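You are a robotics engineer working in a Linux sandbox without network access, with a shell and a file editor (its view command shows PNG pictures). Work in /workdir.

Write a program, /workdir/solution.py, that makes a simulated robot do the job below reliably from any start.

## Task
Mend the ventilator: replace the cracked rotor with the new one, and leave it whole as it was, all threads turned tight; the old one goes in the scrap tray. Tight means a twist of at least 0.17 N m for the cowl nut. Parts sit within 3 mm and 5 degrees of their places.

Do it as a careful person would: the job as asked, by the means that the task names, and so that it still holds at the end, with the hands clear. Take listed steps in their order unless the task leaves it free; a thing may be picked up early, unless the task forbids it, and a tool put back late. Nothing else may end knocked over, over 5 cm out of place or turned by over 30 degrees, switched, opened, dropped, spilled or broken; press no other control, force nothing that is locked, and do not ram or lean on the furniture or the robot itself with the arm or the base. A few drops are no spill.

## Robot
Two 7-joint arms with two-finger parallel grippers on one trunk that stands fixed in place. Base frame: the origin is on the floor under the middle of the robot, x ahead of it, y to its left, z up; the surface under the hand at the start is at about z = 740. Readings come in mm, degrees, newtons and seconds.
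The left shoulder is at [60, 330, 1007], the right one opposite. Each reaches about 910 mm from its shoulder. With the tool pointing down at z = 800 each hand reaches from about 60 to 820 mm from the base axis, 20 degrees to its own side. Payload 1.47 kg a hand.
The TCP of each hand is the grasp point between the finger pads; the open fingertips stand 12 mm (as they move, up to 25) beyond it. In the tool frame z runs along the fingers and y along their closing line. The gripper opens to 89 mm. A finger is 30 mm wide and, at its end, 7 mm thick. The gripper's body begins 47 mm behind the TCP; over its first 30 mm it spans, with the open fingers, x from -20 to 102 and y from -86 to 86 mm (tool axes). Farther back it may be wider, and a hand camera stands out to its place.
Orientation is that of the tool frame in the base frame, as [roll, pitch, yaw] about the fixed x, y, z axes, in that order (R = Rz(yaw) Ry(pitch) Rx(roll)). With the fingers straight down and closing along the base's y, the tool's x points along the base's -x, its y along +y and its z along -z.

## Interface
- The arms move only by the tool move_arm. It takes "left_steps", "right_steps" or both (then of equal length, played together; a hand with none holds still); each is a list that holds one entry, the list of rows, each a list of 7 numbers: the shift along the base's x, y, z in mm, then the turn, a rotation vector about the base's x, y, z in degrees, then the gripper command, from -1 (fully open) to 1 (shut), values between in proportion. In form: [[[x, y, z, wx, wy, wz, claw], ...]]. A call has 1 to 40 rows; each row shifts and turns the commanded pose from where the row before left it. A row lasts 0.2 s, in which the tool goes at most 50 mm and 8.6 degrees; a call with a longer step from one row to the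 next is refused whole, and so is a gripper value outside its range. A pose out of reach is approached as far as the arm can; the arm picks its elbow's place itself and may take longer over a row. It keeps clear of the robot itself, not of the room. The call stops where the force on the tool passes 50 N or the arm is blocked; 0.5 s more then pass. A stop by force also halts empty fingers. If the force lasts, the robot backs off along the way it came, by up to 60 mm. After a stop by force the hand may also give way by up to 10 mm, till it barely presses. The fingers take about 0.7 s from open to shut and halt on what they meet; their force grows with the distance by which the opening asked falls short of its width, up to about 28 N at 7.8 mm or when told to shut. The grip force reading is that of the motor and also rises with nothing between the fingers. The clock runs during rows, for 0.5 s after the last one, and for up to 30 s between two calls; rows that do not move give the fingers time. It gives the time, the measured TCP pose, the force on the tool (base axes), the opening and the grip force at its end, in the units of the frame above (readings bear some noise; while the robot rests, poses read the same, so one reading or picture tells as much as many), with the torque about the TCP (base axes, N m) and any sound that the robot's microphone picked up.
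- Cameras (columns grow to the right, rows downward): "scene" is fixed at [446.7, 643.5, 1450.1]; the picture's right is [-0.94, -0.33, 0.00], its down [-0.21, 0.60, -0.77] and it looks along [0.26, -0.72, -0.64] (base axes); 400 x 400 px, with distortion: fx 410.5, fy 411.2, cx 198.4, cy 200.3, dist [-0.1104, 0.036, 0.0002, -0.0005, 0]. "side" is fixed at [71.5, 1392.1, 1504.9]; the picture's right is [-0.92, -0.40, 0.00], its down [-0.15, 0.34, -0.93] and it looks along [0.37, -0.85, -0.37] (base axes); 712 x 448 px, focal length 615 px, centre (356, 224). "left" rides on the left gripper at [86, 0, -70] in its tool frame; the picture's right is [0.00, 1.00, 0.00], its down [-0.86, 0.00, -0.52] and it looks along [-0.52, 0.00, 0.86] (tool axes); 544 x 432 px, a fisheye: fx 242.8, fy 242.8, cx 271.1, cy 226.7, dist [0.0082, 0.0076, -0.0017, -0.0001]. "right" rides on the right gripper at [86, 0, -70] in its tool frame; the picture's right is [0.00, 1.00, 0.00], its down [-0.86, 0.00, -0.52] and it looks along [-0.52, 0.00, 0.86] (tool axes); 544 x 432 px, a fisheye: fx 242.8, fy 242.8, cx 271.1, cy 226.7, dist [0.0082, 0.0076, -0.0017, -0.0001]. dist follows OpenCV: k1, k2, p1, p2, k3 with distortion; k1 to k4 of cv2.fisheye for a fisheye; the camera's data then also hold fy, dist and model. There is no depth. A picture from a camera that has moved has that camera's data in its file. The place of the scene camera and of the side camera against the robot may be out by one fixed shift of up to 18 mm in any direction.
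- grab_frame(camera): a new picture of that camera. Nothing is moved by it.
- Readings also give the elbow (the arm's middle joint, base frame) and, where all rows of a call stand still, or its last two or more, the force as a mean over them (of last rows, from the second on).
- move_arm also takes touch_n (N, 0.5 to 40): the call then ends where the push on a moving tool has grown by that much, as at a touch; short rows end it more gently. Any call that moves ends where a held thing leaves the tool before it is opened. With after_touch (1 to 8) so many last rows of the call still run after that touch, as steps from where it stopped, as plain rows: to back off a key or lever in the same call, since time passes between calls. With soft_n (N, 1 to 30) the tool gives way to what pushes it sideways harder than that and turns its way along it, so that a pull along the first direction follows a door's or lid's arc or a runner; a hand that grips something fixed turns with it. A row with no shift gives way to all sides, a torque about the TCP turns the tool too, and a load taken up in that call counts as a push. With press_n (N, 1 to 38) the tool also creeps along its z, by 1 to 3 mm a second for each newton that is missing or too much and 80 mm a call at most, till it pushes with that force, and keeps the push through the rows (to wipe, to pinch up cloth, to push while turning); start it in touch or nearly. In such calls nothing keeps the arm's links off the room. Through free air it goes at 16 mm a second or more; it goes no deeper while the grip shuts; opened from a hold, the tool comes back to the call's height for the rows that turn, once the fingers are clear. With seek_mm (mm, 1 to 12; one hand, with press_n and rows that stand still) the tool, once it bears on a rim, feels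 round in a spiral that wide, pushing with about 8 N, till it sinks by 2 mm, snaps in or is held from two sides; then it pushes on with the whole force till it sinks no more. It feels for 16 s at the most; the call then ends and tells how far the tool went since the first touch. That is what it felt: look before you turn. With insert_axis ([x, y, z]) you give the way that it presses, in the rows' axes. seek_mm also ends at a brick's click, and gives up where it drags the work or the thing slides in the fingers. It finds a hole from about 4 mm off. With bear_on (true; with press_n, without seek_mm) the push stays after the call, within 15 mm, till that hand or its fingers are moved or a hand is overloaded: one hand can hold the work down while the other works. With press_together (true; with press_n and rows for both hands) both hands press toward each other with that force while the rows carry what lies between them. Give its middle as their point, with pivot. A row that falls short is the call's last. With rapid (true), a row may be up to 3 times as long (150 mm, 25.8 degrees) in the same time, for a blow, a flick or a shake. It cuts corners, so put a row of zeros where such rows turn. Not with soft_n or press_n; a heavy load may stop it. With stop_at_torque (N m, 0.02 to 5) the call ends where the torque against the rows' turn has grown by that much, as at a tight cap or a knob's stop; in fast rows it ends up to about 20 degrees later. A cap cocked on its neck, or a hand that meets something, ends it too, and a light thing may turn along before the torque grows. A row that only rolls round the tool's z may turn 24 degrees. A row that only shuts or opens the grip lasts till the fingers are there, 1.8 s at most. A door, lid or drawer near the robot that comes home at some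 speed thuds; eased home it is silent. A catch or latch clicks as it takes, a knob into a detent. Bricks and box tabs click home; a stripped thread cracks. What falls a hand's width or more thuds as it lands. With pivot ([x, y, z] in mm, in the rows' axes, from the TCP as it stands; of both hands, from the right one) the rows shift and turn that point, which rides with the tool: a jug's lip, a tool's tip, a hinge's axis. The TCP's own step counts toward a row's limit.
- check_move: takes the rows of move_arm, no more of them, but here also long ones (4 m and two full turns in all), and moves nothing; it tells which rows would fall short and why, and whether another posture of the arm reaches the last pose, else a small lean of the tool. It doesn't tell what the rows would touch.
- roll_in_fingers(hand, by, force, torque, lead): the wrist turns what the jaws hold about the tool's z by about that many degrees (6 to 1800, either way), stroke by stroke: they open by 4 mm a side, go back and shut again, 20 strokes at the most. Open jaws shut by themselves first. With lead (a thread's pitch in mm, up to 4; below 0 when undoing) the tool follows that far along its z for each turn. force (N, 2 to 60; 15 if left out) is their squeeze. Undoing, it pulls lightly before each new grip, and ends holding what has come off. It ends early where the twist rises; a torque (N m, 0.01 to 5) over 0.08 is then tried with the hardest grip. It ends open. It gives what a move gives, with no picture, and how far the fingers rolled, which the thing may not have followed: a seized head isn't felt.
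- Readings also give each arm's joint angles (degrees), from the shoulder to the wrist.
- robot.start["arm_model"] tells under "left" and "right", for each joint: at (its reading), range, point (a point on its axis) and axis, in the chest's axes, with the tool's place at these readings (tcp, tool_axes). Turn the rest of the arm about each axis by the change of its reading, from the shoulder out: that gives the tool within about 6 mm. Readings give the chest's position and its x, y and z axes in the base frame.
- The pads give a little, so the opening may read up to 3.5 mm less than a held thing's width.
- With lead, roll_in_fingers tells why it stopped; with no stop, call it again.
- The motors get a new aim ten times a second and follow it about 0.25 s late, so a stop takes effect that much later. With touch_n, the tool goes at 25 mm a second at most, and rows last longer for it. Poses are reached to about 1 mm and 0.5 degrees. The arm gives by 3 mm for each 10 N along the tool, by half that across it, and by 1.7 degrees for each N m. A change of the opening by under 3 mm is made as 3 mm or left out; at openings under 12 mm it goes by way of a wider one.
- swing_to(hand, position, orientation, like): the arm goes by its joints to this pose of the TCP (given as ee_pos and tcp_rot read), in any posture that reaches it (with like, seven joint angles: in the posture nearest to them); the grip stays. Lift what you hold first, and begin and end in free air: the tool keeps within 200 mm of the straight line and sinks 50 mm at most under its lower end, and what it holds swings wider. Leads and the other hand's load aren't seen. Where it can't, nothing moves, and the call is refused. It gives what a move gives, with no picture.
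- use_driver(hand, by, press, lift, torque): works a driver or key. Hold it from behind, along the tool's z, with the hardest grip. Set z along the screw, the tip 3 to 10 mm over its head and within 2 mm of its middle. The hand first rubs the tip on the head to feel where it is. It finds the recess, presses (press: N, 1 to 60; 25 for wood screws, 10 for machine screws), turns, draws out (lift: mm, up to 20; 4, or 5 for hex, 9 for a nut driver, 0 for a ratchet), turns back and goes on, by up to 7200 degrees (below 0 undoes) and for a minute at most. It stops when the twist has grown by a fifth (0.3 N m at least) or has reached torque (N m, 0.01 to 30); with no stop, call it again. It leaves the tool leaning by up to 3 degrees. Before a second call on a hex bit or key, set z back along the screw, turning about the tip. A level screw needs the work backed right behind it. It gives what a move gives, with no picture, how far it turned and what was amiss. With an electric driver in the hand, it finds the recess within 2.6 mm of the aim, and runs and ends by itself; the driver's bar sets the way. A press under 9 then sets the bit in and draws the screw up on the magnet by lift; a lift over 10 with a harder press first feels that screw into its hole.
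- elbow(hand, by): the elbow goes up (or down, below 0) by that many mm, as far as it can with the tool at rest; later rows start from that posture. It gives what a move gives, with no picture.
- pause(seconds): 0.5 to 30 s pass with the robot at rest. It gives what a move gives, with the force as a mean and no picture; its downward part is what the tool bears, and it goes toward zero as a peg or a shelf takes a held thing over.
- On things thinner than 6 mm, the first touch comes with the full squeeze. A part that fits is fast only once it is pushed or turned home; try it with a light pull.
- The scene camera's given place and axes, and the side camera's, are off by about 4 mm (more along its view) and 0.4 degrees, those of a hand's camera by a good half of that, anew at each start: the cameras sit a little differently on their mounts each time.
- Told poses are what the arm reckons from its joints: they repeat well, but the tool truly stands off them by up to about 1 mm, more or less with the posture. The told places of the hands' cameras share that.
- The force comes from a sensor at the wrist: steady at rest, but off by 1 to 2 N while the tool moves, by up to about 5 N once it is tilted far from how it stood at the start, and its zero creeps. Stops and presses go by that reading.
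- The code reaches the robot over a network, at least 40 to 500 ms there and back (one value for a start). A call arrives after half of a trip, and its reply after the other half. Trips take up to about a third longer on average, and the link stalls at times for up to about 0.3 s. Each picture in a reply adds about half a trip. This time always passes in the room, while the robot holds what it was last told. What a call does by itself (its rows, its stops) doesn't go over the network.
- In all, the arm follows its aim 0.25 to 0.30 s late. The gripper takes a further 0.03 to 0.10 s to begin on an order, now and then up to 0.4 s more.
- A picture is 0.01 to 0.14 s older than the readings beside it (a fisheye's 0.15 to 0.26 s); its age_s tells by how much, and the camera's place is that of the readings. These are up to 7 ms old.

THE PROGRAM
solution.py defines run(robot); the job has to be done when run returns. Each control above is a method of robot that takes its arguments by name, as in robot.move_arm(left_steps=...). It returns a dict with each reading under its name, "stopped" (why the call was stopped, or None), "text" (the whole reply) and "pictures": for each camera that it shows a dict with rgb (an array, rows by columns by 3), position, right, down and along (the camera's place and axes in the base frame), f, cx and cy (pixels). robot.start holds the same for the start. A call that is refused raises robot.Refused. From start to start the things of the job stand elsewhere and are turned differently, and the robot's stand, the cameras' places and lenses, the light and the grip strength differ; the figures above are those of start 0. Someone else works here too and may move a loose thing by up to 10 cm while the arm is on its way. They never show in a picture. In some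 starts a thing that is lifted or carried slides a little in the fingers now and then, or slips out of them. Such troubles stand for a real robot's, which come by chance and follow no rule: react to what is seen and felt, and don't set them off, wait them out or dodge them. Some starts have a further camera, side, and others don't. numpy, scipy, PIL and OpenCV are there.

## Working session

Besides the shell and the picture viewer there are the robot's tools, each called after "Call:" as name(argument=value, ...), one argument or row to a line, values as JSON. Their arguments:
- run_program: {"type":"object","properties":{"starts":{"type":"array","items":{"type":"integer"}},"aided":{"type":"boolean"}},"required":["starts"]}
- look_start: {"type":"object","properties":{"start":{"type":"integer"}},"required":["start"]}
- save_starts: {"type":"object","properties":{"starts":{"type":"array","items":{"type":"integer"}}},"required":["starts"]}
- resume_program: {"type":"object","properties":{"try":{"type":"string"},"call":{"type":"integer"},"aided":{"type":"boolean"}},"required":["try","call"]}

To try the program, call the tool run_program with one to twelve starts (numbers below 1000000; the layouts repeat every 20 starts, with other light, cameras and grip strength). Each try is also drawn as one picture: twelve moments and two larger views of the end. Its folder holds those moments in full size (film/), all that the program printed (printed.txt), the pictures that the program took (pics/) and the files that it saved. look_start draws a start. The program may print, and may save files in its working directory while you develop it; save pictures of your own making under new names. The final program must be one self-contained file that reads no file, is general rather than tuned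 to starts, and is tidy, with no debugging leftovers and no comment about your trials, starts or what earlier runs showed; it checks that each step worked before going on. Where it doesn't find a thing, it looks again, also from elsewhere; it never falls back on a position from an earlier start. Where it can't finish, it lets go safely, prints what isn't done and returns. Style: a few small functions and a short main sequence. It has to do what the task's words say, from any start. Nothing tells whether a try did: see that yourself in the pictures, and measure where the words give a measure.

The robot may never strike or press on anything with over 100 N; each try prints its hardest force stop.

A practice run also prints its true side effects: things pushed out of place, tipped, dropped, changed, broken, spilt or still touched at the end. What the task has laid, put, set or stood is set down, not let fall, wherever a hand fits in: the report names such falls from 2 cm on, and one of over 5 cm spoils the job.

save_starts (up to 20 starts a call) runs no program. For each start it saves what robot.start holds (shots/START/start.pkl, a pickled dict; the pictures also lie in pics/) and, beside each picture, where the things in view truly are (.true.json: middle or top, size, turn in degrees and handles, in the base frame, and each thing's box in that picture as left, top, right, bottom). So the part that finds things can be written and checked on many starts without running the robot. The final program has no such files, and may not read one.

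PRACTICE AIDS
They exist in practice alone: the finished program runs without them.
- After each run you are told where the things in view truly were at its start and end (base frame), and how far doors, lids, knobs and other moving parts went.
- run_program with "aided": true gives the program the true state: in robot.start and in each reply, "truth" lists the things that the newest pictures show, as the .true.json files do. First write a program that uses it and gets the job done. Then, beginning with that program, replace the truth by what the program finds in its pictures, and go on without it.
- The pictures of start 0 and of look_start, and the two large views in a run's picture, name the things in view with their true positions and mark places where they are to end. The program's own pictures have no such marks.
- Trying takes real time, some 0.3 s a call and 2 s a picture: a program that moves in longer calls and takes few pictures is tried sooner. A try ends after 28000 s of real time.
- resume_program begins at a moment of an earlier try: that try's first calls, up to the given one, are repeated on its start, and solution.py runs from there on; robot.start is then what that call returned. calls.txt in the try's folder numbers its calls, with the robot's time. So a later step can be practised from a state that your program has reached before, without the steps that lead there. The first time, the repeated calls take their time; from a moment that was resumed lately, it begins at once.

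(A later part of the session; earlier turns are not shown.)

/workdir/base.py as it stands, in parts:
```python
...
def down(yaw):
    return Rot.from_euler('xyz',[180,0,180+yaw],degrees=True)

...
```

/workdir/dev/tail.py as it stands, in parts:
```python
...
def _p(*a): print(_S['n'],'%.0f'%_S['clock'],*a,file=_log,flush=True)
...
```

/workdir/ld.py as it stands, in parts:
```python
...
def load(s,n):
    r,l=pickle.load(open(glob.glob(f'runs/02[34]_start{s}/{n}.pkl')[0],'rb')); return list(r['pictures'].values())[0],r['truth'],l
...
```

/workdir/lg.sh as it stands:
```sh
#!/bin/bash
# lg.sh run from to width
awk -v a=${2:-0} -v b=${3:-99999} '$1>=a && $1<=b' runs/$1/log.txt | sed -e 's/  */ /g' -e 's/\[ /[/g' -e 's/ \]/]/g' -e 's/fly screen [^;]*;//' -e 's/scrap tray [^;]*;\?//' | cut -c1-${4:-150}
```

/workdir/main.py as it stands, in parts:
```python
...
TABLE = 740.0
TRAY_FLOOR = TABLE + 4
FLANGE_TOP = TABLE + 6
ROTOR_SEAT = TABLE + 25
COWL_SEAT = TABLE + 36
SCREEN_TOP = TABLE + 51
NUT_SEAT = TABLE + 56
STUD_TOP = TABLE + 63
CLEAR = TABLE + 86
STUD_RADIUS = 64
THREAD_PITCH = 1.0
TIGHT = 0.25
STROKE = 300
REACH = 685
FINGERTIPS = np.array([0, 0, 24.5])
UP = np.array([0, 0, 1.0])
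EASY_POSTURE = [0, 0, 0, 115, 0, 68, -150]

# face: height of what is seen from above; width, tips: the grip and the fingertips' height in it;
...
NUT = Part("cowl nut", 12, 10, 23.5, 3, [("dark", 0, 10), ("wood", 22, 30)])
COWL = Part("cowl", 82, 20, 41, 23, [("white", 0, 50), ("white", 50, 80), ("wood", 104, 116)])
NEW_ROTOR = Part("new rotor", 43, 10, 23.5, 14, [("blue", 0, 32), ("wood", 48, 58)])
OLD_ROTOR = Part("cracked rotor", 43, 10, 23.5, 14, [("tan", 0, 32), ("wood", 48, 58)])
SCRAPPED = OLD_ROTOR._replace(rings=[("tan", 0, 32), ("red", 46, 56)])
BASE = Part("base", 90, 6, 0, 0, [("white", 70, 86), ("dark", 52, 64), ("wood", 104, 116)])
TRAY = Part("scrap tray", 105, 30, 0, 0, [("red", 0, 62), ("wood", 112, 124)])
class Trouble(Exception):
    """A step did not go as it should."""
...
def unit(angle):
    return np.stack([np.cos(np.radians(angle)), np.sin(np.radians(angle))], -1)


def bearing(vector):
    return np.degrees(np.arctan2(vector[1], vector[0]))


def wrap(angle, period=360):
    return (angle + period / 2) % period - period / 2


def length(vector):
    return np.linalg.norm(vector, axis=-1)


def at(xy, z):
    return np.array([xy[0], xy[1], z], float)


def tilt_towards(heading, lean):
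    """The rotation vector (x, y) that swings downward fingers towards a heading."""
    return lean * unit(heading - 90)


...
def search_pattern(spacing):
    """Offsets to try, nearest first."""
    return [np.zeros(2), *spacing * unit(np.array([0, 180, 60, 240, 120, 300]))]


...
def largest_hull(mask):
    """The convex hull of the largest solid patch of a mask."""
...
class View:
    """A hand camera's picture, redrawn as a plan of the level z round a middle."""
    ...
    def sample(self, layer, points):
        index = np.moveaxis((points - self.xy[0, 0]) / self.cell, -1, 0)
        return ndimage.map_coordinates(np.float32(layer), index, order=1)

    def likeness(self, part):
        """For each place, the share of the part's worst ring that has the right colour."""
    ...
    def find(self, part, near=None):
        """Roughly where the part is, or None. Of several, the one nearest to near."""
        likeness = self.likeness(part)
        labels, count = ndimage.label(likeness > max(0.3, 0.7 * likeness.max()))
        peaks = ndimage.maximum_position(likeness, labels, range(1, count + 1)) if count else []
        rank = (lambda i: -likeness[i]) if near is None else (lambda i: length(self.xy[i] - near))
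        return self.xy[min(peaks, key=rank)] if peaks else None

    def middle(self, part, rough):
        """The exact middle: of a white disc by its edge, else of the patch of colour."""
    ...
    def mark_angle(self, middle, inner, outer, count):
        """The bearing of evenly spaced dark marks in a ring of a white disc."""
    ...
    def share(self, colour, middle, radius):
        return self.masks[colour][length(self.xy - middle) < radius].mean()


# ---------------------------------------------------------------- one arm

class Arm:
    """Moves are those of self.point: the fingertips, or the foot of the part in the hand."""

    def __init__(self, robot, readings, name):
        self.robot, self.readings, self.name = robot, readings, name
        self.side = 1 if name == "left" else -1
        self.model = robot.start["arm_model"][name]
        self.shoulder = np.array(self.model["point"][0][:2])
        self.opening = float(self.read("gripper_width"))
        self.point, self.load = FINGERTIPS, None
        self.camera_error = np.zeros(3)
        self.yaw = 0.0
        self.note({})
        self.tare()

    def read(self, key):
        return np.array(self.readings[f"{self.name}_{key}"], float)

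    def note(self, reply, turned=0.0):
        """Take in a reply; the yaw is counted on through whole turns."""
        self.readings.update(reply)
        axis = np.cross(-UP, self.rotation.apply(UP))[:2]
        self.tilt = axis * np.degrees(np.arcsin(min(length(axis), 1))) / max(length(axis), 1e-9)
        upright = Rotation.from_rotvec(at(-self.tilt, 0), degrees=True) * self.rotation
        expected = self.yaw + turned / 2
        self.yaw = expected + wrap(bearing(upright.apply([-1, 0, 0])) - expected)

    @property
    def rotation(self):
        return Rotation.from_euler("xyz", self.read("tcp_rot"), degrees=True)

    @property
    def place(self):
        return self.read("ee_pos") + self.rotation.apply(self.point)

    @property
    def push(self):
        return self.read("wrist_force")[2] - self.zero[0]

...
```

```bash
cd /workdir && sed -i "s/ -e 's\/scrap tray \[^;\]\*;\\\\?\/\/'/ -e 's\/; scrap tray [^;]*\/\/'/" lg.sh; cat > cl.py <<'EOF'
import pickle,sys,numpy as np
np.set_printoptions(suppress=True,precision=1,linewidth=250)
C=pickle.load(open(f'runs/{sys.argv[1]}/calls.pkl','rb'))
for n,k,kw,r in C:
    if int(sys.argv[2])<=n<=int(sys.argv[3]) and k!='grab_frame':
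        s=kw.get('hand') or ('left' if 'left_steps' in kw else 'right')
        rows=np.array(kw.get(s+'_steps',[[[0]*7]])[0])
        f=lambda v,p=0:'['+' '.join(f'{x:.{p}f}' for x in v)+']'
        print(n,'%.0f'%r['clock'],s[0],k[:2],len(rows),f(rows[:,:6].sum(0)),'p',f(r[s+'_ee_pos'],1),'F',f(r[s+'_wrist_force'],1),'w%.0f'%r[s+'_gripper_width'],'q',f(r[s+'_joint angles']),'e',f(r[s+'_elbow']),(r['stopped'] or '')[26:int(sys.argv[4]) if len(sys.argv)>4 else 60])
EOF
python3 cl.py 025_start121 30 38; python3 cl.py 025_start121 92 107; echo; ./lg.sh 025_start132 200 243 130; python3 cl.py 025_start132 232 244 200; echo;  ./lg.sh 025_start125 225 342 130; python3 cl.py 025_start125 292 300 250
```

```text
30 45 r mo 2 [6 0 1 0 13 0] p [430.0 -270.2 1064.6] F [-0.2 -0.1 0.1] w0 q [34 -22 -20 121 -8 80 -143] e [19 -380 1297] 
31 48 r mo 12 [0 0 0 0 0 -254] p [430.8 -270.0 1064.1] F [-0.1 0.0 0.1] w0 q [-6 -21 13 121 5 79 100] e [5 -312 1299] 
32 52 r mo 11 [-5 350 -218 14 -50 33] p [425.1 79.5 846.8] F [-2.3 -2.9 0.3] w0 q [-71 -35 120 144 -9 -29 134] e [42 -135 1231] 
33 53 r mo 6 [22 15 -71 0 -0 0] p [447.2 95.6 775.4] F [-2.9 -2.8 0.5] w0 q [-84 -50 132 135 -8 -38 139] e [73 -80 1168] 
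34 55 r mo 5 [12 7 -3 0 0 -0] p [458.5 101.5 772.7] F [-2.6 -2.7 0.6] w0 q [-86 -51 133 132 -8 -36 139] e [80 -77 1163] 
35 58 r mo 14 [0 0 -13 0 0 0] p [458.3 101.7 765.4] F [-2.6 -2.5 0.8] w0 q [-86 -52 133 132 -8 -37 140] e [82 -74 1157] and): the force on the tool change
36 59 r mo 6 [0 0 -6 0 0 0] p [458.3 101.6 765.4] F [-2.6 -2.6 1.1] w0 q [-86 -52 133 132 -8 -37 140] e [82 -74 1157] nd): the force on the tool changed
37 62 r mo 7 [-2 -2 -8 -1 0 0] p [458.3 101.6 765.3] F [-3.9 -3.4 13.0] w0 q [-86 -53 133 132 -7 -37 140] e [82 -73 1156] 
38 63 r mo 3 [-0 -0 -2 -0 0 0] p [458.2 101.5 765.2] F [-3.5 -3.3 15.6] w0 q [-86 -53 133 132 -7 -38 140] e [81 -72 1154] 
92 174 r mo 3 [0 0 6 0 0 0] p [458.6 101.8 771.2] F [-2.4 -3.0 0.4] w0 q [-86 -52 133 132 -7 -37 139] e [80 -76 1160] 
93 176 r mo 3 [-13 -9 6 0 0 0] p [444.9 92.9 777.6] F [-2.3 -3.0 0.6] w0 q [-83 -50 132 136 -6 -38 138] e [69 -80 1169] 
94 178 r mo 5 [-58 -38 90 0 0 0] p [387.1 54.6 867.2] F [-2.4 -2.8 0.6] w0 q [-56 -29 111 154 -1 -30 127] e [12 -170 1253] 
95 179 r mo 3 [0 0 6 0 0 0] p [386.9 54.8 873.2] F [-2.6 -3.0 0.4] w0 q [-54 -28 109 154 -1 -29 126] e [10 -176 1257] 
96 180 r mo 3 [-13 -9 6 0 0 0] p [373.7 45.3 879.4] F [-2.4 -3.0 0.6] w0 q [-47 -27 104 157 2 -28 124] e [-1 -191 1263] 
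97 182 r mo 5 [-58 -38 90 0 0 0] p [314.9 6.5 969.0] F [-2.6 -3.1 0.6] w0 q [17 -37 47 167 11 -5 115] e [-91 -336 1263] 
98 183 l mo 3 [0 0 50 0 0 0] p [437.8 265.0 900.0] F [-0.4 0.1 -0.1] w37 q [22 -12 -12 141 -3 51 148] e [56 344 1304] 
99 192 l mo 40 [-13 5 164 33 -13 -293] p [425.1 269.9 1063.8] F [0.2 0.2 -0.2] w0 q [73 -48 -42 131 -39 80 -117] e [36 525 1230] 
100 193 l mo 1 [0 0 0 0 0 0] p [425.0 270.0 1064.0] F [0.5 0.3 -0.2] w0 q [73 -48 -42 131 -39 80 -117] e [36 525 1230] 
101 196 l mo 3 [75 60 -44 0 13 0] p [499.7 329.1 1019.4] F [-0.1 0.3 0.0] w0 q [88 -36 -70 114 -34 81 -132] e [104 490 1254] 
102 199 l sw 1 [0 0 0 0 0 0] p [500.3 329.7 1019.8] F [-0.3 0.0 0.1] w0 q [2 -7 -2 116 -0 71 -150] e [75 331 1304] 
103 201 l mo 5 [-76 -60 44 1 -13 -10] p [423.8 270.4 1064.1] F [0.3 0.2 -0.3] w0 q [7 -32 3 134 -1 65 -150] e [-51 341 1283] 
104 204 r mo 12 [115 -277 96 -13 52 -38] p [429.8 -270.4 1065.3] F [-0.3 -0.1 0.3] w0 q [8 -20 1 121 0 79 109] e [9 -336 1300] 
105 205 r mo 3 [70 -60 -45 0 -0 0] p [500.4 -329.5 1019.4] F [-0.2 -0.1 0.3] w0 q [4 -7 -4 116 -0 71 100] e [76 -333 1304] 
106 211 r sw 1 [0 0 0 0 0 0] p [500.2 -329.7 1020.2] F [-0.2 -0.3 0.3] w0 q [4 -7 -4 116 -0 71 -150] e [74 -332 1304] 
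107 213 r mo 5 [-76 60 44 -1 -13 10] p [423.9 -270.8 1063.3] F [-0.3 -0.6 0.6] w0 q [6 -32 4 134 -0 65 -150] e [-50 -339 1283] 

201 410 lower left [630.28 273.11 740.5]
203 413 == pull the cracked rotor
207 418 search base [637.5 65.] 0.46
209 422 locate base [627.84 72.91] 0.80
209 422 vent [627.84 72.91] 114.1 base [628, 72, 771] y-66;  cowl [630, 273, 759] y-66; rotor [559, -185, 751] y135; nut [491, 130
209 422 search scrap tray [725. -182.5] 1.00
209 422 spot cracked rotor [572.5 -77.5]
217 441 lower right [612.76 66.43 791.34]
219 445 hold 23 [612.52 66.35 790.23] [-0.6 -1.5 13.7] [4. 44. 37. 108. -148. 37. -45.]
233 468 !! ['heard: pop'] 
233 468 take cracked rotor [631.35 71.89 775.4] [0.02 -0.12 38.5]
243 487 !! [] stopped in row 4 (left hand): the arm was blocked (arm near the other arm); the commanded pose is now the measured o
243 487 TROUBLE stopped in row 4 (left hand): the arm was blocked (arm near the other arm); the commanded pose is now the measured
243 487 == pull the cracked rotor
232 465 r mo 4 [-1 -0 -2 -0 0 0] p [609.3 65.7 808.7] F [-1.1 -0.9 28.4] w89 q [4 44 37 108 -149 38 -44] e [291 -283 1189] 
233 468 l mo 4 [1 -0 2 -0 -0 0] p [631.3 72.1 813.9] F [-0.1 -0.2 -0.5] w24 q [28 40 -5 86 4 54 45] e [264 228 1199] 
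234 471 r mo 12 [4 3 18 1 -1 -0] p [608.7 65.9 808.8] F [-1.1 0.0 5.2] w89 q [4 44 37 108 -148 37 -45] e [290 -281 1190] 
235 472 r mo 4 [1 1 3 0 -0 0] p [608.7 64.9 809.5] F [-0.5 0.2 2.2] w88 q [4 43 37 108 -148 37 -44] e [289 -282 1191] 
236 474 r mo 3 [0 0 1 0 -0 0] p [608.7 65.1 809.7] F [-0.9 -0.4 0.9] w88 q [4 43 36 108 -148 37 -45] e [289 -282 1191] 
237 475 r mo 3 [0 0 6 0 0 0] p [609.2 64.2 815.5] F [-1.1 -1.5 -0.1] w89 q [4 42 36 108 -147 36 -45] e [286 -282 1195] 
238 477 r mo 3 [-15 -6 6 0 0 0] p [594.1 57.9 820.9] F [-1.0 -1.2 0.1] w89 q [3 40 37 112 -147 37 -44] e [276 -285 1207] 
239 478 r mo 5 [-64 -28 90 0 0 0] p [529.9 30.7 911.1] F [-1.3 -1.3 -0.2] w89 q [-2 15 42 127 -138 28 -41] e [176 -298 1279] 
240 481 l mo 6 [-3 1 21 0 0 0] p [628.1 73.4 835.9] F [0.5 -0.2 -0.6] w24 q [28 37 -5 87 4 56 45] e [255 232 1209] 
241 482 l mo 2 [0 0 29 0 0 0] p [628.4 73.0 864.9] F [-0.1 0.2 -1.0] w24 q [28 35 -5 85 4 60 46] e [249 235 1216] 
242 484 l mo 6 [-56 -151 -0 0 0 0] p [589.3 -52.1 861.8] F [15.6 29.7 -2.5] w24 q [37 42 -2 74 3 64 56] e [250 190 1188] 
243 487 l mo 4 [-17 -26 -69 1 -1 0] p [555.4 -103.0 794.6] F [-0.3 -0.1 -0.8] w24 q [43 48 -3 75 0 57 64] e [246 158 1163] d): the arm was blocked (arm near the other arm); the commanded pose is now the measured one
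244 488 r mo 3 [0 0 6 0 0 0] p [529.9 30.9 911.3] F [-1.2 -1.1 -0.2] w89 q [-1 15 42 127 -138 28 -41] e [175 -298 1279] d): the arm was blocked (arm near the other arm); the commanded pose is now the measured one

226 443 == pull the cracked rotor
230 448 search base [630. 247.5] 0.45
232 452 locate base [619.97 247.49] 0.86
232 452 vent [619.97 247.49] 132.1 base [621, 247, 771] y-48;  cowl [569, 440, 759] y-48; rotor [402, 104, 751] y132; nut [466, 24
232 452 search scrap tray [605. -157.5] 1.00
232 452 spot cracked rotor [605. 40.]
240 474 lower right [608.7 233.86 790.84]
243 479 hold 43 [611.34 231.26 788.55] [1.7 1.8 14.1] [175. -108. -89. 84. -158. 45. -121.]
252 493 !! [] stopped in row 3 (right hand): the held thing left the tool; the commanded pose is now the measured one base [622, 2
252 493 TROUBLE stopped in row 3 (right hand): the held thing left the tool; the commanded pose is now the measured one ['attempt:
252 493 == pull the cracked rotor
265 519 search base [632.5 245.] 0.46
267 523 locate base [621.47 247.36] 0.84
267 523 vent [621.47 247.36] 131.9 base [622, 247, 771] y-48;  cowl [569, 440, 759] y-48; rotor [402, 104, 751] y132; nut [466, 24
267 523 search scrap tray [605. -157.5] 1.00
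267 523 spot cracked rotor [607.5 37.5]
275 546 lower right [608.96 233.25 790.92]
277 549 hold 43 [608.84 232.43 790.03] [-0.3 1.9 14.2] [175. -109. -88. 85. -158. 45. -122.]
291 571 !! ['heard: pop'] 
291 571 take cracked rotor [625.8 247.35 775.] [-0.15 -0.1 38.5]
299 587 !! [] stopped in row 8 (right hand): the force on the tool passed its limit at 66 N (the readings are from after the stop)
299 587 TROUBLE stopped in row 8 (right hand): the force on the tool passed its limit at 66 N (the readings are from after the sto
299 587 == pull the cracked rotor
302 591 spot cracked rotor [390. 215.]
310 603 lower left [389.92 215.97 740.2]
323 630 search base [632.5 242.5] 0.46
325 634 locate base [622.89 245.33] 0.80
325 634 vent [622.89 245.33] 131.6 base [623, 245, 771] y-48;  cowl [569, 440, 759] y-48; rotor [402, 104, 751] y132; nut [466, 24
325 634 == put the cracked rotor in the scrap tray
328 638 search cracked rotor [387.5 215.] 0.58
328 638 search scrap tray [605. -157.5] 1.00
330 642 locate scrap tray [595.71 -157.81] 0.93
332 646 locate cracked rotor [388.62 216.83] 0.76
333 648 !! ['right hand out of reach, approached as far as the arm can: row 5 (row 5: the arm would meet the other arm; short by 9
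334 649 !! ['right hand out of reach, approached as far as the arm can: row 1 (row 1: the arm would meet the other arm; short by 1
335 650 !! ['right hand out of reach, approached as far as the arm can: row 1 (row 1: the arm would meet the other arm; short by 5
336 651 !! ['right hand out of reach, approached as far as the arm can: row 1 (row 1: the arm would meet the other arm; short by 9
337 652 !! ['right hand out of reach, approached as far as the arm can: row 1 (row 1: the arm would meet the other arm; short by 9
338 653 !! ['right hand out of reach, approached as far as the arm can: row 1 (row 1: the arm would meet the other arm; short by 9
339 654 !! ['right hand out of reach, approached as far as the arm can: row 1 (row 1: the arm would meet the other arm; short by 9
340 655 !! ['right hand out of reach, approached as far as the arm can: row 1 (row 1: the arm would meet the other arm; short by 9
341 656 TROUBLE the fingers missed the cracked rotor ['attempt:881', 'scrap_old_rotor:740', 'pick_up:726', 'grasp:546', 'shut_on:3
341 656 == put the cracked rotor in the scrap tray
292 574 r mo 12 [1 1 21 1 -1 0] p [608.2 228.3 809.4] F [-0.1 2.1 7.2] w89 q [175 -102 -94 84 -154 42 -115] e [350 -301 945] 
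293 576 r mo 5 [0 0 5 0 -0 0] p [608.1 227.7 809.9] F [-0.6 0.4 1.9] w89 q [175 -101 -95 84 -154 43 -115] e [350 -301 946] 
294 577 r mo 3 [0 0 6 0 0 0] p [608.6 226.8 814.7] F [-0.6 -0.2 0.4] w89 q [175 -99 -96 84 -153 42 -114] e [352 -302 957] 
295 579 r mo 3 [-12 -11 6 0 0 0] p [597.1 216.5 821.0] F [-0.3 0.0 0.5] w89 q [172 -98 -96 90 -153 44 -112] e [354 -317 962] 
296 580 r mo 5 [-51 -48 90 0 0 0] p [545.5 168.8 910.7] F [-0.3 0.1 0.2] w89 q [160 -89 -91 112 -145 54 -112] e [353 -382 1010] 
297 583 l mo 6 [-4 0 23 -0 1 0] p [621.5 246.9 835.7] F [0.4 -0.2 -0.6] w23 q [32 30 -27 103 17 51 40] e [231 252 1238] 
298 584 l mo 2 [0 0 29 0 0 0] p [620.9 247.2 863.9] F [0.3 -0.3 -0.4] w23 q [32 27 -28 102 15 55 41] e [221 257 1246] 
299 587 l mo 8 [-13 -210 1 -0 0 0] p [625.3 108.3 865.1] F [1.7 -0.8 -0.2] w23 q [39 34 -23 89 17 60 53] e [233 218 1222] nd): the force on the tool passed its limit at 66 N (the readings are from after the stop) (hand on the other arm); the commanded pose is now the measured one
300 588 r mo 3 [0 -0 6 0 0 0] p [554.9 145.3 913.3] F [-1.8 -1.0 -3.4] w89 q [158 -87 -91 115 -146 59 -107] e [351 -394 1019] 
```

```bash
cd /workdir && python3 - <<'EOF'
s=open('main.py').read()
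s=s[:s.index('# ---------------------------------------------------------------- one arm')]
s=s.replace("EASY_POSTURE = [0, 0, 0, 115, 0, 68, -150]\n","")
s=s.replace("FINGERTIPS = np.array([0, 0, 24.5])\n","FINGERTIPS = np.array([0, 0, 24.5])\nCAMERA = np.array([86, 0, -70])\nUPRIGHT = np.zeros(2)\n")
s=s.replace("REACH = 685","REACH = 700")
s+='''# ---------------------------------------------------------------- one arm

class Arm:
    """Moves are those of self.point: the fingertips, or the foot of the part in the hand."""

    def __init__(self, robot, readings, name):
        self.robot, self.readings, self.name = robot, readings, name
        self.side = 1 if name == "left" else -1
        self.model = robot.start["arm_model"][name]
        self.shoulder = np.array(self.model["point"][0][:2])
        self.opening = float(self.read("gripper_width"))
        self.point, self.load = FINGERTIPS, None
        self.camera_error = np.zeros(3)
        self.yaw, self.lean = 0.0, UPRIGHT
        self.note({})
        self.tare()

    def read(self, key):
        return np.array(self.readings[f"{self.name}_{key}"], float)

    def note(self, reply, turned=0.0):
        """Take in a reply; the yaw is counted on through whole turns."""
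        self.readings.update(reply)
        axis = np.cross(-UP, self.rotation.apply(UP))[:2]
        self.tilt = axis * np.degrees(np.arcsin(min(length(axis), 1))) / max(length(axis), 1e-9)
        upright = Rotation.from_rotvec(at(-self.tilt, 0), degrees=True) * self.rotation
        expected = self.yaw + turned / 2
        self.yaw = expected + wrap(bearing(upright.apply([-1, 0, 0])) - expected)

    @property
    def rotation(self):
        return Rotation.from_euler("xyz", self.read("tcp_rot"), degrees=True)

    @property
    def place(self):
        return self.read("ee_pos") + self.rotation.apply(self.point)

    @property
    def push(self):
        return self.read("wrist_force")[2] - self.zero[0]

    @property
    def twist(self):
        return self.read("wrist_torque")[2] - self.zero[1]

    def tare(self):
        self.zero = self.read("wrist_force")[2], self.read("wrist_torque")[2]

    def spare_reach(self, xy):
        return REACH - length(xy[..., :2] - self.shoulder)

    def yaw_at(self, xy, wrist):
        """The yaw with the wrist that far (0 to 360) from its stop."""
        return bearing(xy[:2] - self.shoulder) + self.side * wrist

    def play(self, steps, rest=0, **options):
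        """Run rows of six numbers. True if a touch or twist that was asked for ended them."""
        steps = np.vstack([np.reshape(steps, (-1, 6)), np.zeros((rest, 6))])
        steps = np.diff(np.cumsum(steps, 0).round(1), axis=0, prepend=0).round(1)
        claw = np.clip(1 - 2 * self.opening / 89, -1, 1)
        for first in range(0, len(steps), 40):
            rows = [[*map(float, row), float(claw)] for row in steps[first:first + 40]]
            reply = self.robot.move_arm(**{f"{self.name}_steps": [rows]}, **options)
            self.note(reply, sum(row[5] for row in rows))
            if self.load and self.read("gripper_width") < self.load.width - 5:
                lost, self.load, self.point = self.load, None, FINGERTIPS
                raise Trouble(f"the {lost.name} slipped out of the fingers")
            if reply["stopped"]:
                lifted_off = self.opening and "left the tool" in reply["stopped"]
                if "asked" not in reply["stopped"] and not lifted_off:
                    raise Trouble(reply["stopped"])
                return True
        return False

    def move(self, place, yaw=None, step=40, **options):
        yaw = self.yaw if yaw is None else yaw
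        shift = place - orientation(yaw, self.lean).apply(self.point) - self.read("ee_pos")
        turn, swing = yaw - self.yaw, self.lean - self.tilt
        count = int(max(length(shift) / step, (abs(turn) + length(swing)) / 8)) + 1
        path = [orientation(self.yaw + t * turn, self.tilt + t * swing)
                for t in np.linspace(0, 1, count + 1)]
        return self.play([[*shift / count, *(b * a.inv()).as_rotvec(degrees=True)]
                          for a, b in zip(path, path[1:])], **options)

    def swing(self, place, yaw, posture):
        """Go by the joints, into the posture nearest to this one."""
        turned, self.yaw = orientation(yaw, self.lean), yaw
        self.note(self.robot.swing_to(
            hand=self.name, position=(place - turned.apply(self.point)).tolist(),
            orientation=turned.as_euler("xyz", degrees=True).tolist(),
            like=[float(-self.side * self.yaw_at(place, 0)), *map(float, posture)]))

    def settle(self, place, yaw=None, within=0.35):
        """Correct what a move has left over."""
        yaw = self.yaw if yaw is None else yaw
        for _ in range(5):
            miss = place - self.place
            if max(length(miss[:2]), abs(miss[2]) / 2, abs(yaw - self.yaw)) < within:
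                break
            self.move(self.place + miss * (1 if length(miss) > 2 else 0.7), yaw, step=10)

    def rise(self, z):
        if self.place[2] < z - 2:
            self.move(at(self.place, z), step=20)

    def travel(self, place, yaw=None, **options):
        """Up, across and down."""
        self.rise(CLEAR)
        if yaw is not None and abs(yaw - self.yaw) > 100 and not self.load:
            self.roll(yaw - self.yaw_at(place, 0) + self.yaw_at(self.place, 0) - self.yaw)
        self.move(at(place, max(place[2], CLEAR)), yaw, **options)
        if place[2] < CLEAR - 2:
            self.move(place, yaw, step=15)

    def roll(self, angle, rise=0.0, rate=23, **options):
        count = int(abs(angle) / rate) + 1
        axis = -self.rotation.apply(UP) if length(self.tilt) > 2 else UP
        return self.play([np.r_[rise * UP, angle * axis] / count] * count, **options)

    def lower(self, z, step=1.0):
        """Go down towards z till something is felt twice at one height; gives the height reached."""
        for _ in range(6):
            before = self.place[2]
            count = int(abs(z - before) / step) + 1
            touched = self.play([[0, 0, (z - before) / count, 0, 0, 0]] * count, touch_n=2)
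            if not touched or before - self.place[2] < 0.5:
                break
        return self.place[2]

    def give(self):
        """The row that adds one newton straight down, given how the joints and the tool yield."""
        turn, origin, points, axes = Rotation.identity(), np.zeros(3), [], []
        changes = self.read("joint angles") - self.model["at"]
        for change, point, axis in zip(changes, self.model["point"], self.model["axis"]):
            points.append(origin + turn.apply(point))
            axes.append(turn.apply(axis))
            turn = turn * Rotation.from_rotvec(change * np.array(axis), degrees=True)
            origin = points[-1] - turn.apply(point)
        levers = np.cross(axes, origin + turn.apply(self.model["tcp"]) - points)
        bends = levers @ -UP / (1e6 * np.array([1.5, 1.5, 1, 1, 1, 0.8, 0.8]))
        fingers = self.rotation.apply(UP)
        return np.r_[bends @ levers - 0.15 * (UP + fingers * fingers[2]), np.degrees(bends @ axes)]

    def add_push(self, force):
        count = int(abs(force) / 3) + 1
        self.play([self.give() * force / count] * count, rest=2)

    def press(self, force):
        """Bring the downward push on what the hand touches to this force."""
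        for _ in range(3):
            if abs(force - self.push) < 1.5 + force / 15:
                break
            self.add_push(force - self.push)

    def is_fast(self):
        """Whether the thing in the fingers withstands a light pull."""
        self.add_push(-3 - self.push)
        return self.push < -1.2

    def grip(self, opening):
        if opening != self.opening:
            self.opening = opening
            self.play([], rest=2)

    def shut_on(self, part):
        self.tare()
        self.grip(0)
        if abs(self.read("gripper_width") - part.width) > 2.5:
            raise Trouble(f"the fingers missed the {part.name}")

    def take(self, part, foot):
        self.load, self.point = part, self.rotation.inv().apply(foot - self.read("ee_pos"))

    def let_go(self):
        self.load, self.point = None, FINGERTIPS
        if self.opening == 0 and self.read("gripper_width") > 3:
            self.grip(min(float(self.read("gripper_width")) + 14, 89))

    def picture(self):
        picture = dict(self.robot.grab_frame(camera=self.name)["pictures"][self.name])
        picture["position"] = picture["position"] - self.rotation.apply(self.camera_error)
        return picture

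    def hover(self, camera_place, yaw):
        """Bring the camera to a place, the hand upright and the elbow up."""
        self.rise(CLEAR)
        self.point, self.lean = FINGERTIPS, UPRIGHT
        place = camera_place - orientation(yaw).apply(CAMERA - FINGERTIPS)
        if length(place - self.place) > 3 or abs(yaw - self.yaw) > 3:
            self.travel(place, yaw, rest=2)
        if max(abs(self.read("joint angles")[[2, 4]])) > 40 and place[2] > CLEAR + 100:
            self.straighten(place, yaw)

    def straighten(self, place, yaw):
        """Take up the upright posture in which the wrist can make a nearly full turn."""
        self.point, self.lean = FINGERTIPS, UPRIGHT
        self.swing(place, yaw, [0, 0, 115, 0, 70, self.side * (yaw - self.yaw_at(place, 180))])
        self.play([], rest=2)

    def stand_aside(self):
        place = at(self.shoulder + [380, self.side * 170], TABLE + 260)
        if length(self.place - place) > 10:
            self.rise(CLEAR + 60)
            heading = self.yaw_at(place, 0) - self.yaw_at(self.place, 0)
            self.lean = Rotation.from_euler("z", heading, degrees=True).apply(at(self.lean, 0))[:2]
            self.move(place, self.yaw + heading)
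            self.straighten(place, self.yaw_at(place, 150))


# ---------------------------------------------------------------- the table and both arms

class Bench:
    """Both arms, the latest plan of the table, and what is known of the ventilator."""

    def __init__(self, robot):
        readings = dict(robot.start)
        self.arms = [Arm(robot, readings, name) for name in ("left", "right")]
        self.hand, self.helper = self.arms
        self.plan = self.room = None
        self.vent = self.stud_line = self.approach = self.held_at = None
        self.shifted, self.turned = np.zeros(2), 0.0

    def clear_for(self, arm):
        """Send the other arm out of this one's way."""
        self.release_hold()
        self.arms[arm is self.arms[0]].stand_aside()

    def survey(self, x=640, y=120):
        """Make a plan of the table from high above."""
        arm = self.hand
        self.clear_for(arm)
        if self.plan is None:
            arm.stand_aside()
        arm.rise(CLEAR)
        arm.opening = 0
        arm.hover(np.array([x, arm.side * y, TABLE + 460]), arm.side * 165)
        plan = View(arm.picture(), (540, 0), TABLE + 10, half=(320, 800), cell=2.5)
        table = largest_hull(plan.masks["table"])
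        plan.masks = {colour: mask & table for colour, mask in plan.masks.items()}
        bare = np.pad(ndimage.median_filter(plan.masks["wood"], 5), 1)
        self.plan, self.room = plan, ndimage.distance_transform_edt(bare)[1:-1, 1:-1] * plan.cell

    def search(self, part, near=None):
        """Roughly where a part lies, if need be seen from other places."""
        for viewpoint in ((600, 400), (600, -60), (700, 200), None):
            found = self.plan.find(part, near)
            if found is not None:
                return found
            if viewpoint:
                self.survey(*viewpoint)
        raise Trouble(f"the {part.name} is nowhere to be seen")

    def locate(self, arm, part, xy, foot=TABLE):
        """Look at a part from straight above; gives its middle and the view."""
        for _ in range(4):
            arm.hover(at(xy, foot + part.face + 260), arm.yaw_at(xy, 150))
            view = View(arm.picture(), xy, foot + part.face)
            rough = view.find(part, xy)
            if rough is None:
                break
            aim, xy = xy, view.middle(part, rough)
            if length(xy - aim) < 10:
                return xy, view
        raise Trouble(f"the {part.name} is not where it was")

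    def free_spot(self, part, near):
        """Claim the nearest bare place for a part: a rotor where both arms reach it, the others
        on the working arm's side."""
        xy = self.plan.xy
        if part in (OLD_ROTOR, NEW_ROTOR):
            usable = np.min([arm.spare_reach(xy) for arm in self.arms], 0) > 40
        else:
            aside = (xy - self.vent) @ unit(self.approach + 90 * self.hand.side)
            usable = (self.hand.spare_reach(xy) > 90) & (aside > part.radius + 90)
        usable &= (self.room > max(part.radius + 28, 60)) & (xy[..., 0] > 340)
        if not usable.any():
            raise Trouble(f"there is no room for the {part.name}")
        spot = xy[usable][length(xy[usable] - near).argmin()]
        self.room = np.minimum(self.room, length(xy - spot) - part.radius - 20)
        return spot

    def look_at_vent(self, covered=True, moved=True):
        """Measure the ventilator's middle and the line of its studs; gives the view."""
        part, foot = (COWL, COWL_SEAT) if covered else (BASE, TABLE)
        rough = self.search(part, self.vent) if moved else self.vent
        if self.vent is not None and length(rough - self.vent) < 45:
            rough = self.vent
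        self.vent, view = self.locate(self.hand, part, rough, foot)
        ring, period = ((60, 72, 2), 180) if covered else ((76, 84, 4), 90)
        angle = view.mark_angle(self.vent, *ring) + (0 if covered else 45)
        known = angle if self.stud_line is None else self.stud_line
        self.stud_line = known + wrap(angle - known, period)
        return view

    def stud(self, end):
        return self.vent + end * STUD_RADIUS * unit(self.stud_line)

    def hold_down(self, corner, spot, lean, wrist, opening):
        """Lay a corner of the helper's leaning fingers on a spot of the ventilator."""
        arm, back = self.helper, at(-unit(self.approach), 0)
        swerve = self.approach - arm.yaw_at(self.vent, 0)
        flip = 1 if swerve * arm.side > 0 else -1
        arm.point, arm.lean = np.array(corner), tilt_towards(swerve, lean)
        arm.swing(at(arm.shoulder + [540, 0], TABLE + 190), swerve + arm.side * wrist,
                  [15, 0, 135, -150 * flip, 30, wrist - 30 * flip])
        arm.opening, arm.lean = opening, tilt_towards(self.approach, lean)
        yaw = self.approach + arm.side * wrist
        arm.move(at(spot + 60 * back, CLEAR + 40), yaw)
        self.held_at = spot
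        arm.move(spot + 14 * back + 10 * UP, yaw, step=15)
        arm.move(spot + 6 * UP, yaw, step=5, rest=2)
        arm.tare()
        if abs(arm.lower(spot[2] - 7) - spot[2]) > 4:
            raise Trouble("the helping hand did not find the ventilator")
        arm.press(15)

    def hold_flange(self):
        spot = at(self.vent - 85.5 * unit(self.approach), FLANGE_TOP)
        self.hold_down([0, -6 * self.helper.side, 23], spot, lean=50, wrist=-90, opening=0)

    def hold_screen(self):
        spot = at(self.vent - 17 * unit(self.approach), SCREEN_TOP)
        self.hold_down([15, 0, 12], spot, lean=62, wrist=0, opening=89)

    def release_hold(self):
        if self.held_at is not None:
            arm, back = self.helper, at(-unit(self.approach), 0)
            if length(arm.place - self.held_at) < 10 and arm.push > 3:
                arm.press(0)
            if arm.move(at(arm.place, self.held_at[2] + 7), step=3):
                arm.move(at(arm.place, self.held_at[2] + 7), step=3)
            arm.move(self.held_at + 16 * back + 12 * UP, step=8)
            arm.move(at(self.held_at + 100 * back, CLEAR + 40), step=25)
            self.held_at = None

    def make_safe(self):
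        """Take the forces off, put down what is carried and lift the hands."""
        for arm in [self.hand] if self.held_at is not None else self.arms:
            if abs(arm.push) > 4 and arm.place[2] < CLEAR:
                arm.press(0)
            if not arm.load:
                arm.let_go()
        self.release_hold()
        for arm in self.arms:
            if arm.load:
                self.clear_for(arm)
                set_down(arm, self.free_spot(arm.load, arm.place[:2]))
            arm.rise(CLEAR)


# ---------------------------------------------------------------- handling

def reach_round(arm, part, foot, yaw):
    """Bring the open fingers down on both sides of a part."""
    tips = foot + (part.tips + 15 * np.sin(np.radians(length(arm.lean)))) * UP
    arm.opening = part.width + 15
    arm.travel(tips + 30 * UP, yaw)
    if arm.move(tips, yaw, step=5, touch_n=6):
        raise Trouble(f"the fingers met something over the {part.name}")
    arm.settle(tips, within=0.6)


def grasp(arm, part, foot, wrist=120, goal=None):
    """Take a loose part. The hand leans outwards if the part or its goal is too far to reach."""
    farthest = foot if goal is None else min(foot, goal, key=arm.spare_reach)
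    lean = np.clip(-arm.spare_reach(farthest) / 2.2, 0, 40)
    arm.lean = tilt_towards(arm.yaw_at(farthest, 0), lean)
    reach_round(arm, part, foot, arm.yaw_at(farthest, 180) if lean else arm.yaw_at(foot, wrist))
    arm.shut_on(part)
    across = arm.rotation.apply([0, 1, 0])
    arm.take(part, foot + across * ((arm.place - foot) @ across))


def pick_up(bench, arm, part, rough, goal=None):
    """Look closely at a part on the table and take it, the fingers where there is most room."""
    xy, view = bench.locate(arm, part, rough)

    def room(wrist):
        sides = arm.yaw_at(xy, wrist) + np.r_[50:131:10, 230:311:10]
        beside = xy + unit(sides)[:, None] * (part.radius + np.array([[9], [16], [23]]))
        return view.sample(view.masks["wood"], beside).mean() - abs(wrist - 130) / 3000

    grasp(arm, part, at(xy, TABLE), max(range(60, 240, 10), key=room) if part is NUT else 130, goal)
    bench.plan.masks[part.rings[0][0]][length(bench.plan.xy - xy) < part.radius + 6] = False
    return xy, view


def set_down(arm, xy, z=TABLE):
    name = arm.load.name
    arm.travel(at(xy, z + 40), step=30)
    if arm.move(at(xy, z + 8), step=5, touch_n=5) and arm.place[2] > z + 12 \\
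            or arm.lower(z - 8, step=1.5) < z - 6:
        raise Trouble(f"the {name} found no footing")
    arm.let_go()
    arm.rise(CLEAR)


def within_reach(bench, arm, part):
    """Where a part lies for this arm to take; the nearer arm brings it there if need be."""
    xy = bench.search(part, bench.vent)
    if arm.spare_reach(xy) < 0:
        carrier = max(bench.arms, key=lambda each: each.spare_reach(xy))
        bench.clear_for(carrier)
        spot = bench.free_spot(part, xy)
        pick_up(bench, carrier, part, xy)
        set_down(carrier, spot)
        xy = spot
    bench.clear_for(arm)
    return xy


def feel_home(arm, xy, yaw, above, seat, spacing):
    """Lower the part in the hand onto its pins, trying round about till it sinks to its seat."""
    arm.travel(at(xy, STUD_TOP + 4), yaw, step=30)
    if not arm.move(at(xy, above), yaw, step=4, touch_n=5):
        for offset in search_pattern(spacing):
            arm.settle(at(xy + offset, above), yaw)
            if arm.lower(seat - 4, step=0.7) < seat + 4:
                return
            arm.move(at(arm.place, above), step=3)
    raise Trouble(f"the {arm.load.name} does not go on")


def regrip_nut(arm, foot, way):
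    """Open, wind the wrist back and grip again, for a stroke that way (1 undoes, -1 does up)."""
    arm.let_go()
    arm.roll(arm.yaw_at(foot, 180) - way * STROKE / 2 - arm.yaw)
    arm.settle(foot + NUT.tips * UP, within=0.8)
    arm.shut_on(NUT)


def unscrew(bench, stud):
    """Turn a nut till it comes free, and lift it off its stud."""
    arm, foot, lead = bench.hand, at(stud, NUT_SEAT), THREAD_PITCH * STROKE / 360
    reach_round(arm, NUT, foot, arm.yaw_at(foot, 120))
    for stroke in range(12):
        bench.helper.press(15)
        regrip_nut(arm, foot + min(stroke, 6) * lead * UP, 1)
        arm.roll(STROKE, lead + 1.2, rest=2)
        if arm.push > -0.9 and not arm.is_fast():
            if arm.move(arm.place + 10 * UP, step=2, touch_n=4):
                raise Trouble("the nut still hangs on its stud")
            return arm.take(NUT, arm.place - NUT.tips * UP)
    raise Trouble("the nut does not come off")


def start_thread(bench, stud):
    """Set the nut in the hand on a stud and turn it till the thread has taken."""
    arm = bench.hand
    arm.travel(at(stud, CLEAR), arm.yaw + arm.yaw_at(stud, 0) - arm.yaw_at(arm.place, 0), step=30)
    for offset in search_pattern(1.8):
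        arm.roll(arm.yaw_at(stud, 180) + STROKE / 2 - arm.yaw)
        arm.settle(at(stud + offset, STUD_TOP + 5))
        if abs(arm.lower(STUD_TOP - 6, step=0.6) - STUD_TOP) > 4:
            break
        arm.tare()
        arm.add_push(3)
        jammed = arm.roll(-STROKE, -THREAD_PITCH, rate=15, stop_at_torque=0.15)
        if arm.is_fast() or jammed:
            arm.press(0)
            return arm.let_go()
        arm.move(at(arm.place, STUD_TOP + 5), step=3)
    raise Trouble("the nut does not take the thread")


def tighten(bench):
    """Turn the gripped nut on in small steps; True once it has borne the full twist."""
    arm, twists = bench.hand, []
    bench.helper.press(15)
    while len(twists) < 16 and sum(twist > TIGHT for twist in twists) < 2:
        arm.roll(-2.5, rate=1.5, rest=1)
        twists.append(arm.twist)
    return sorted(twists)[-2] > 0.85 * TIGHT


def screw_down(bench, stud, free_strokes):
    """Run a nut down, fast for the strokes in which it is surely free, and turn it tight."""
    arm = bench.hand
    for stroke in range(12):
        bench.helper.press(15)
        regrip_nut(arm, at(stud, NUT_SEAT + 0.5), -1)
        rate = 22 if stroke < free_strokes else 8
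        if arm.roll(20 - STROKE, -0.7, rate, stop_at_torque=0.12) and tighten(bench):
            arm.let_go()
            return arm.rise(CLEAR)
    raise Trouble("the nut does not come tight")


def shift_vent(bench, shift):
    """Slide the closed ventilator over the table by its knob."""
    arm, start = bench.hand, bench.vent
    grasp(arm, COWL, at(start, COWL_SEAT), goal=start + shift)
    arm.load = None
    arm.move(at(start + shift, COWL_SEAT), step=8)
    bench.vent = arm.place[:2]
    bench.shifted += bench.vent - start
    arm.let_go()


def turn_vent(bench, turn):
    """Turn the closed ventilator by its knob. Two grips, crosswise, draw it under the fingers,
    so that its middle is known by feel."""
    arm = bench.hand
    grasp(arm, COWL, at(bench.vent, COWL_SEAT), wrist=90)
    foot = arm.place
    arm.let_go()
    arm.roll(90 * arm.side)
    arm.settle(foot + COWL.tips * UP)
    arm.shut_on(COWL)
    yaw = arm.yaw
    arm.roll(turn, rate=6, rest=2)
    bench.vent = arm.place[:2]
    bench.stud_line += arm.yaw - yaw
    bench.turned += arm.yaw - yaw
    arm.let_go()


def free_approach(bench):
    """The heading along which the helper can come in low without meeting the tray or the rotor."""
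    swerves = np.arange(-36, 37, 3)
    headings = bench.helper.yaw_at(bench.vent, 0) + swerves
    lanes = bench.vent - unit(headings)[:, None] * np.arange(150, 200, 10)[:, None]
    things = ndimage.binary_opening(bench.plan.masks["red"] | bench.plan.masks["blue"])
    room = bench.plan.sample(ndimage.distance_transform_edt(~things) * bench.plan.cell, lanes)
    return headings[np.argmax(np.minimum(room.min(1), 45) - 0.2 * abs(swerves - 15 * bench.helper.side))]


def has_nut(bench, view, end):
    return view.share("dark", bench.stud(end), 13) > 0.4


# ---------------------------------------------------------------- the steps

def line_up_vent(bench):
    """Bring the ventilator within reach, its studs square to the way the helper comes in.
    Where it is then felt and where it is seen gives the error of the camera's mount."""
    if bench.vent is None and bench.search(COWL)[1] < -30:
        bench.helper, bench.hand = bench.arms
        bench.survey()
    arm = bench.hand
    bench.look_at_vent()
    too_far = STUD_RADIUS + 10 - arm.spare_reach(bench.vent)
    if too_far > 10:
        shift_vent(bench, -too_far * unit(arm.yaw_at(bench.vent, 0)))
        bench.look_at_vent(moved=False)
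    bench.approach = free_approach(bench)
    turn_vent(bench, wrap(bench.approach + 90 - bench.stud_line, 180))
    felt = bench.vent
    bench.look_at_vent(moved=False)
    if length(bench.vent - felt) > 9 or abs(wrap(bench.approach + 90 - bench.stud_line, 180)) > 8:
        raise Trouble("the ventilator did not follow the hand")
    arm.camera_error += arm.rotation.inv().apply(at(bench.vent - felt, 0))
    bench.vent = felt


def take_off_nuts(bench):
    bench.look_at_vent()
    bench.hold_flange()
    for end in (1, -1):
        if has_nut(bench, bench.look_at_vent(moved=False), end):
            unscrew(bench, bench.stud(end))
            set_down(bench.hand, bench.free_spot(NUT, bench.vent - [150, 0]))


def take_off_cowl(bench):
    arm = bench.hand
    bench.look_at_vent()
    grasp(arm, COWL, at(bench.vent, COWL_SEAT))
    arm.move(arm.place + 16 * UP, step=2, rest=2)
    if arm.push < -3:
        arm.move(at(arm.place, COWL_SEAT), step=2)
        arm.load = None
        raise Trouble("the base comes up with the cowl")
    set_down(arm, bench.free_spot(COWL, bench.vent))


def pull_old_rotor(bench):
    arm = bench.hand
    tray = bench.search(TRAY)
    if arm.spare_reach(tray) > 15:
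        goal = at(bench.locate(arm, TRAY, tray)[0], TRAY_FLOOR)
    else:
        goal = at(bench.free_spot(OLD_ROTOR, (bench.vent + tray) / 2), TABLE)
    if bench.look_at_vent(covered=False).share("tan", bench.vent, 35) < 0.2:
        return
    foot = at(bench.vent, ROTOR_SEAT)
    yaw = arm.yaw + wrap(bench.approach + 180 - arm.yaw)
    arm.travel(at(bench.vent, CLEAR + 130), yaw)
    bench.hold_screen()
    reach_round(arm, OLD_ROTOR, foot, yaw)
    arm.shut_on(OLD_ROTOR)
    start = arm.place[2]
    for _ in range(18):
        bench.helper.press(np.clip(8 - 1.25 * arm.push, 15, 38))
        arm.add_push(-3)
        if arm.place[2] > start + 4 and arm.push > -4:
            break
    else:
        raise Trouble("the cracked rotor does not come off")
    arm.take(OLD_ROTOR, arm.place - OLD_ROTOR.tips * UP)
    bench.clear_for(arm)
    arm.move(at(foot, SCREEN_TOP + 5), step=4)
    set_down(arm, goal[:2], goal[2])


def scrap_old_rotor(bench):
    if bench.plan.find(SCRAPPED) is not None:
        return
    tray = bench.search(TRAY)
    arm = max(bench.arms, key=lambda each: each.spare_reach(tray))
    rotor = within_reach(bench, arm, OLD_ROTOR)
    tray = bench.locate(arm, TRAY, tray)[0]
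    pick_up(bench, arm, OLD_ROTOR, rotor, tray)
    set_down(arm, tray, TRAY_FLOOR)
    bench.locate(arm, SCRAPPED, tray, TRAY_FLOOR)


def fit_new_rotor(bench):
    arm = bench.hand
    rotor = within_reach(bench, arm, NEW_ROTOR)
    bench.look_at_vent(covered=False)
    pick_up(bench, arm, NEW_ROTOR, rotor)
    feel_home(arm, bench.vent, arm.yaw_at(bench.vent, 130), ROTOR_SEAT + 16, ROTOR_SEAT, 2)
    arm.let_go()


def press_rotor_home(bench):
    arm = bench.hand
    bench.look_at_vent(covered=False)
    arm.opening = 0
    arm.travel(at(bench.vent, CLEAR))
    if arm.move(at(bench.vent, HUB_TOP + 6), step=5, touch_n=5) or abs(arm.lower(HUB_TOP - 5) - HUB_TOP) > 4:
        raise Trouble("the new rotor is not on its spindle")
    arm.tare()
    for force in range(10, 39, 4):
        arm.add_push(force - arm.push)
        if "snap" in arm.readings["text"]:
            break
    arm.press(0)
    arm.rise(HUB_TOP + 6)
    reach_round(arm, NEW_ROTOR, at(bench.vent, ROTOR_SEAT), arm.yaw)
    arm.shut_on(NEW_ROTOR)
    fast = arm.is_fast()
    arm.add_push(3)
    arm.let_go()
    if not fast:
        raise Trouble("the new rotor has not snapped home")


def fit_cowl(bench):
    arm = bench.hand
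    cowl = within_reach(bench, arm, COWL)
    bench.look_at_vent(covered=False)
    cowl, view = pick_up(bench, arm, COWL, cowl)
    yaw = arm.yaw + wrap(bench.stud_line - view.mark_angle(cowl, 60, 68, 2), 180)
    feel_home(arm, bench.vent, yaw, COWL_SEAT + 15, COWL_SEAT, 1.2)
    arm.let_go()


def fit_nuts(bench):
    arm = bench.hand
    bench.look_at_vent()
    bench.hold_flange()
    for end in (-1, 1, -1):
        fitted = has_nut(bench, bench.look_at_vent(moved=False), end)
        stud = bench.stud(end)
        if fitted:
            reach_round(arm, NUT, at(stud, NUT_SEAT), arm.yaw)
        else:
            pick_up(bench, arm, NUT, bench.search(NUT, bench.vent))
            start_thread(bench, stud)
        screw_down(bench, stud, free_strokes=0 if fitted else 5)


def put_vent_back(bench):
    bench.look_at_vent()
    turn_vent(bench, -bench.turned)
    if length(bench.shifted) > 5:
        bench.look_at_vent(moved=False)
        shift_vent(bench, -bench.shifted)


STEPS = [("line up the ventilator", line_up_vent),
         ("take off the nuts", take_off_nuts),
         ("take off the cowl", take_off_cowl),
         ("pull the cracked rotor", pull_old_rotor),
         ("put the cracked rotor in the scrap tray", scrap_old_rotor),
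         ("put the new rotor on", fit_new_rotor),
         ("press the new rotor home", press_rotor_home),
         ("put the cowl on", fit_cowl),
         ("screw the nuts on tight", fit_nuts),
         ("put the ventilator back as it stood", put_vent_back)]


def attempt(robot, bench, title, step):
    """Do a step from a fresh look at the table, again if it goes wrong; True when it is done."""
    for _ in range(4):
        try:
            bench.make_safe()
            bench.survey()
            step(bench)
            return True
        except (Trouble, robot.Refused) as trouble:
            print(f"Trying to {title}: {trouble}")
    return False


def run(robot):
    bench = Bench(robot)
    for number, (title, step) in enumerate(STEPS):
        if not attempt(robot, bench, title, step):
            print("Not done:", "; ".join(title for title, _ in STEPS[number:]))
            break
    attempt(robot, bench, "clear the hands", Bench.make_safe)
'''
s=s.replace("SCREEN_TOP = TABLE + 51","HUB_TOP = TABLE + 48.5\nSCREEN_TOP = TABLE + 51")
open('main.py','w').write(s)
EOF
cat main.py dev/tail.py > solution.py; cat >> solution.py <<'EOF'
def _t(bench):
    arm=bench.hand
    bench.look_at_vent(); bench.hold_flange(); bench.look_at_vent(moved=False)
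    for end in (1,-1):
        foot=at(bench.stud(end),NUT_SEAT)
        reach_round(arm,NUT,foot,arm.yaw_at(foot,120)); regrip_nut(arm,foot,1); regrip_nut(arm,foot,-1); _p('q',arm.read('joint angles'),arm.read('wrist_force'),bench.helper.read('wrist_force')); arm.let_go()
    arm.rise(CLEAR); bench.survey()
    for p in (NUT,NUT): bench.free_spot(p,bench.vent-[150,0])
    bench.free_spot(COWL,bench.vent); tray=bench.search(TRAY); bench.free_spot(OLD_ROTOR,(bench.vent+tray)/2)
    for p in (NUT,OLD_ROTOR,SCRAPPED,BASE): _p('false',p.name,'%.2f'%bench.plan.likeness(p).max())
    within_reach(bench,arm,NEW_ROTOR)
STEPS=STEPS[:1]+[('test',_t)]
EOF
```

```text
(no output)
```

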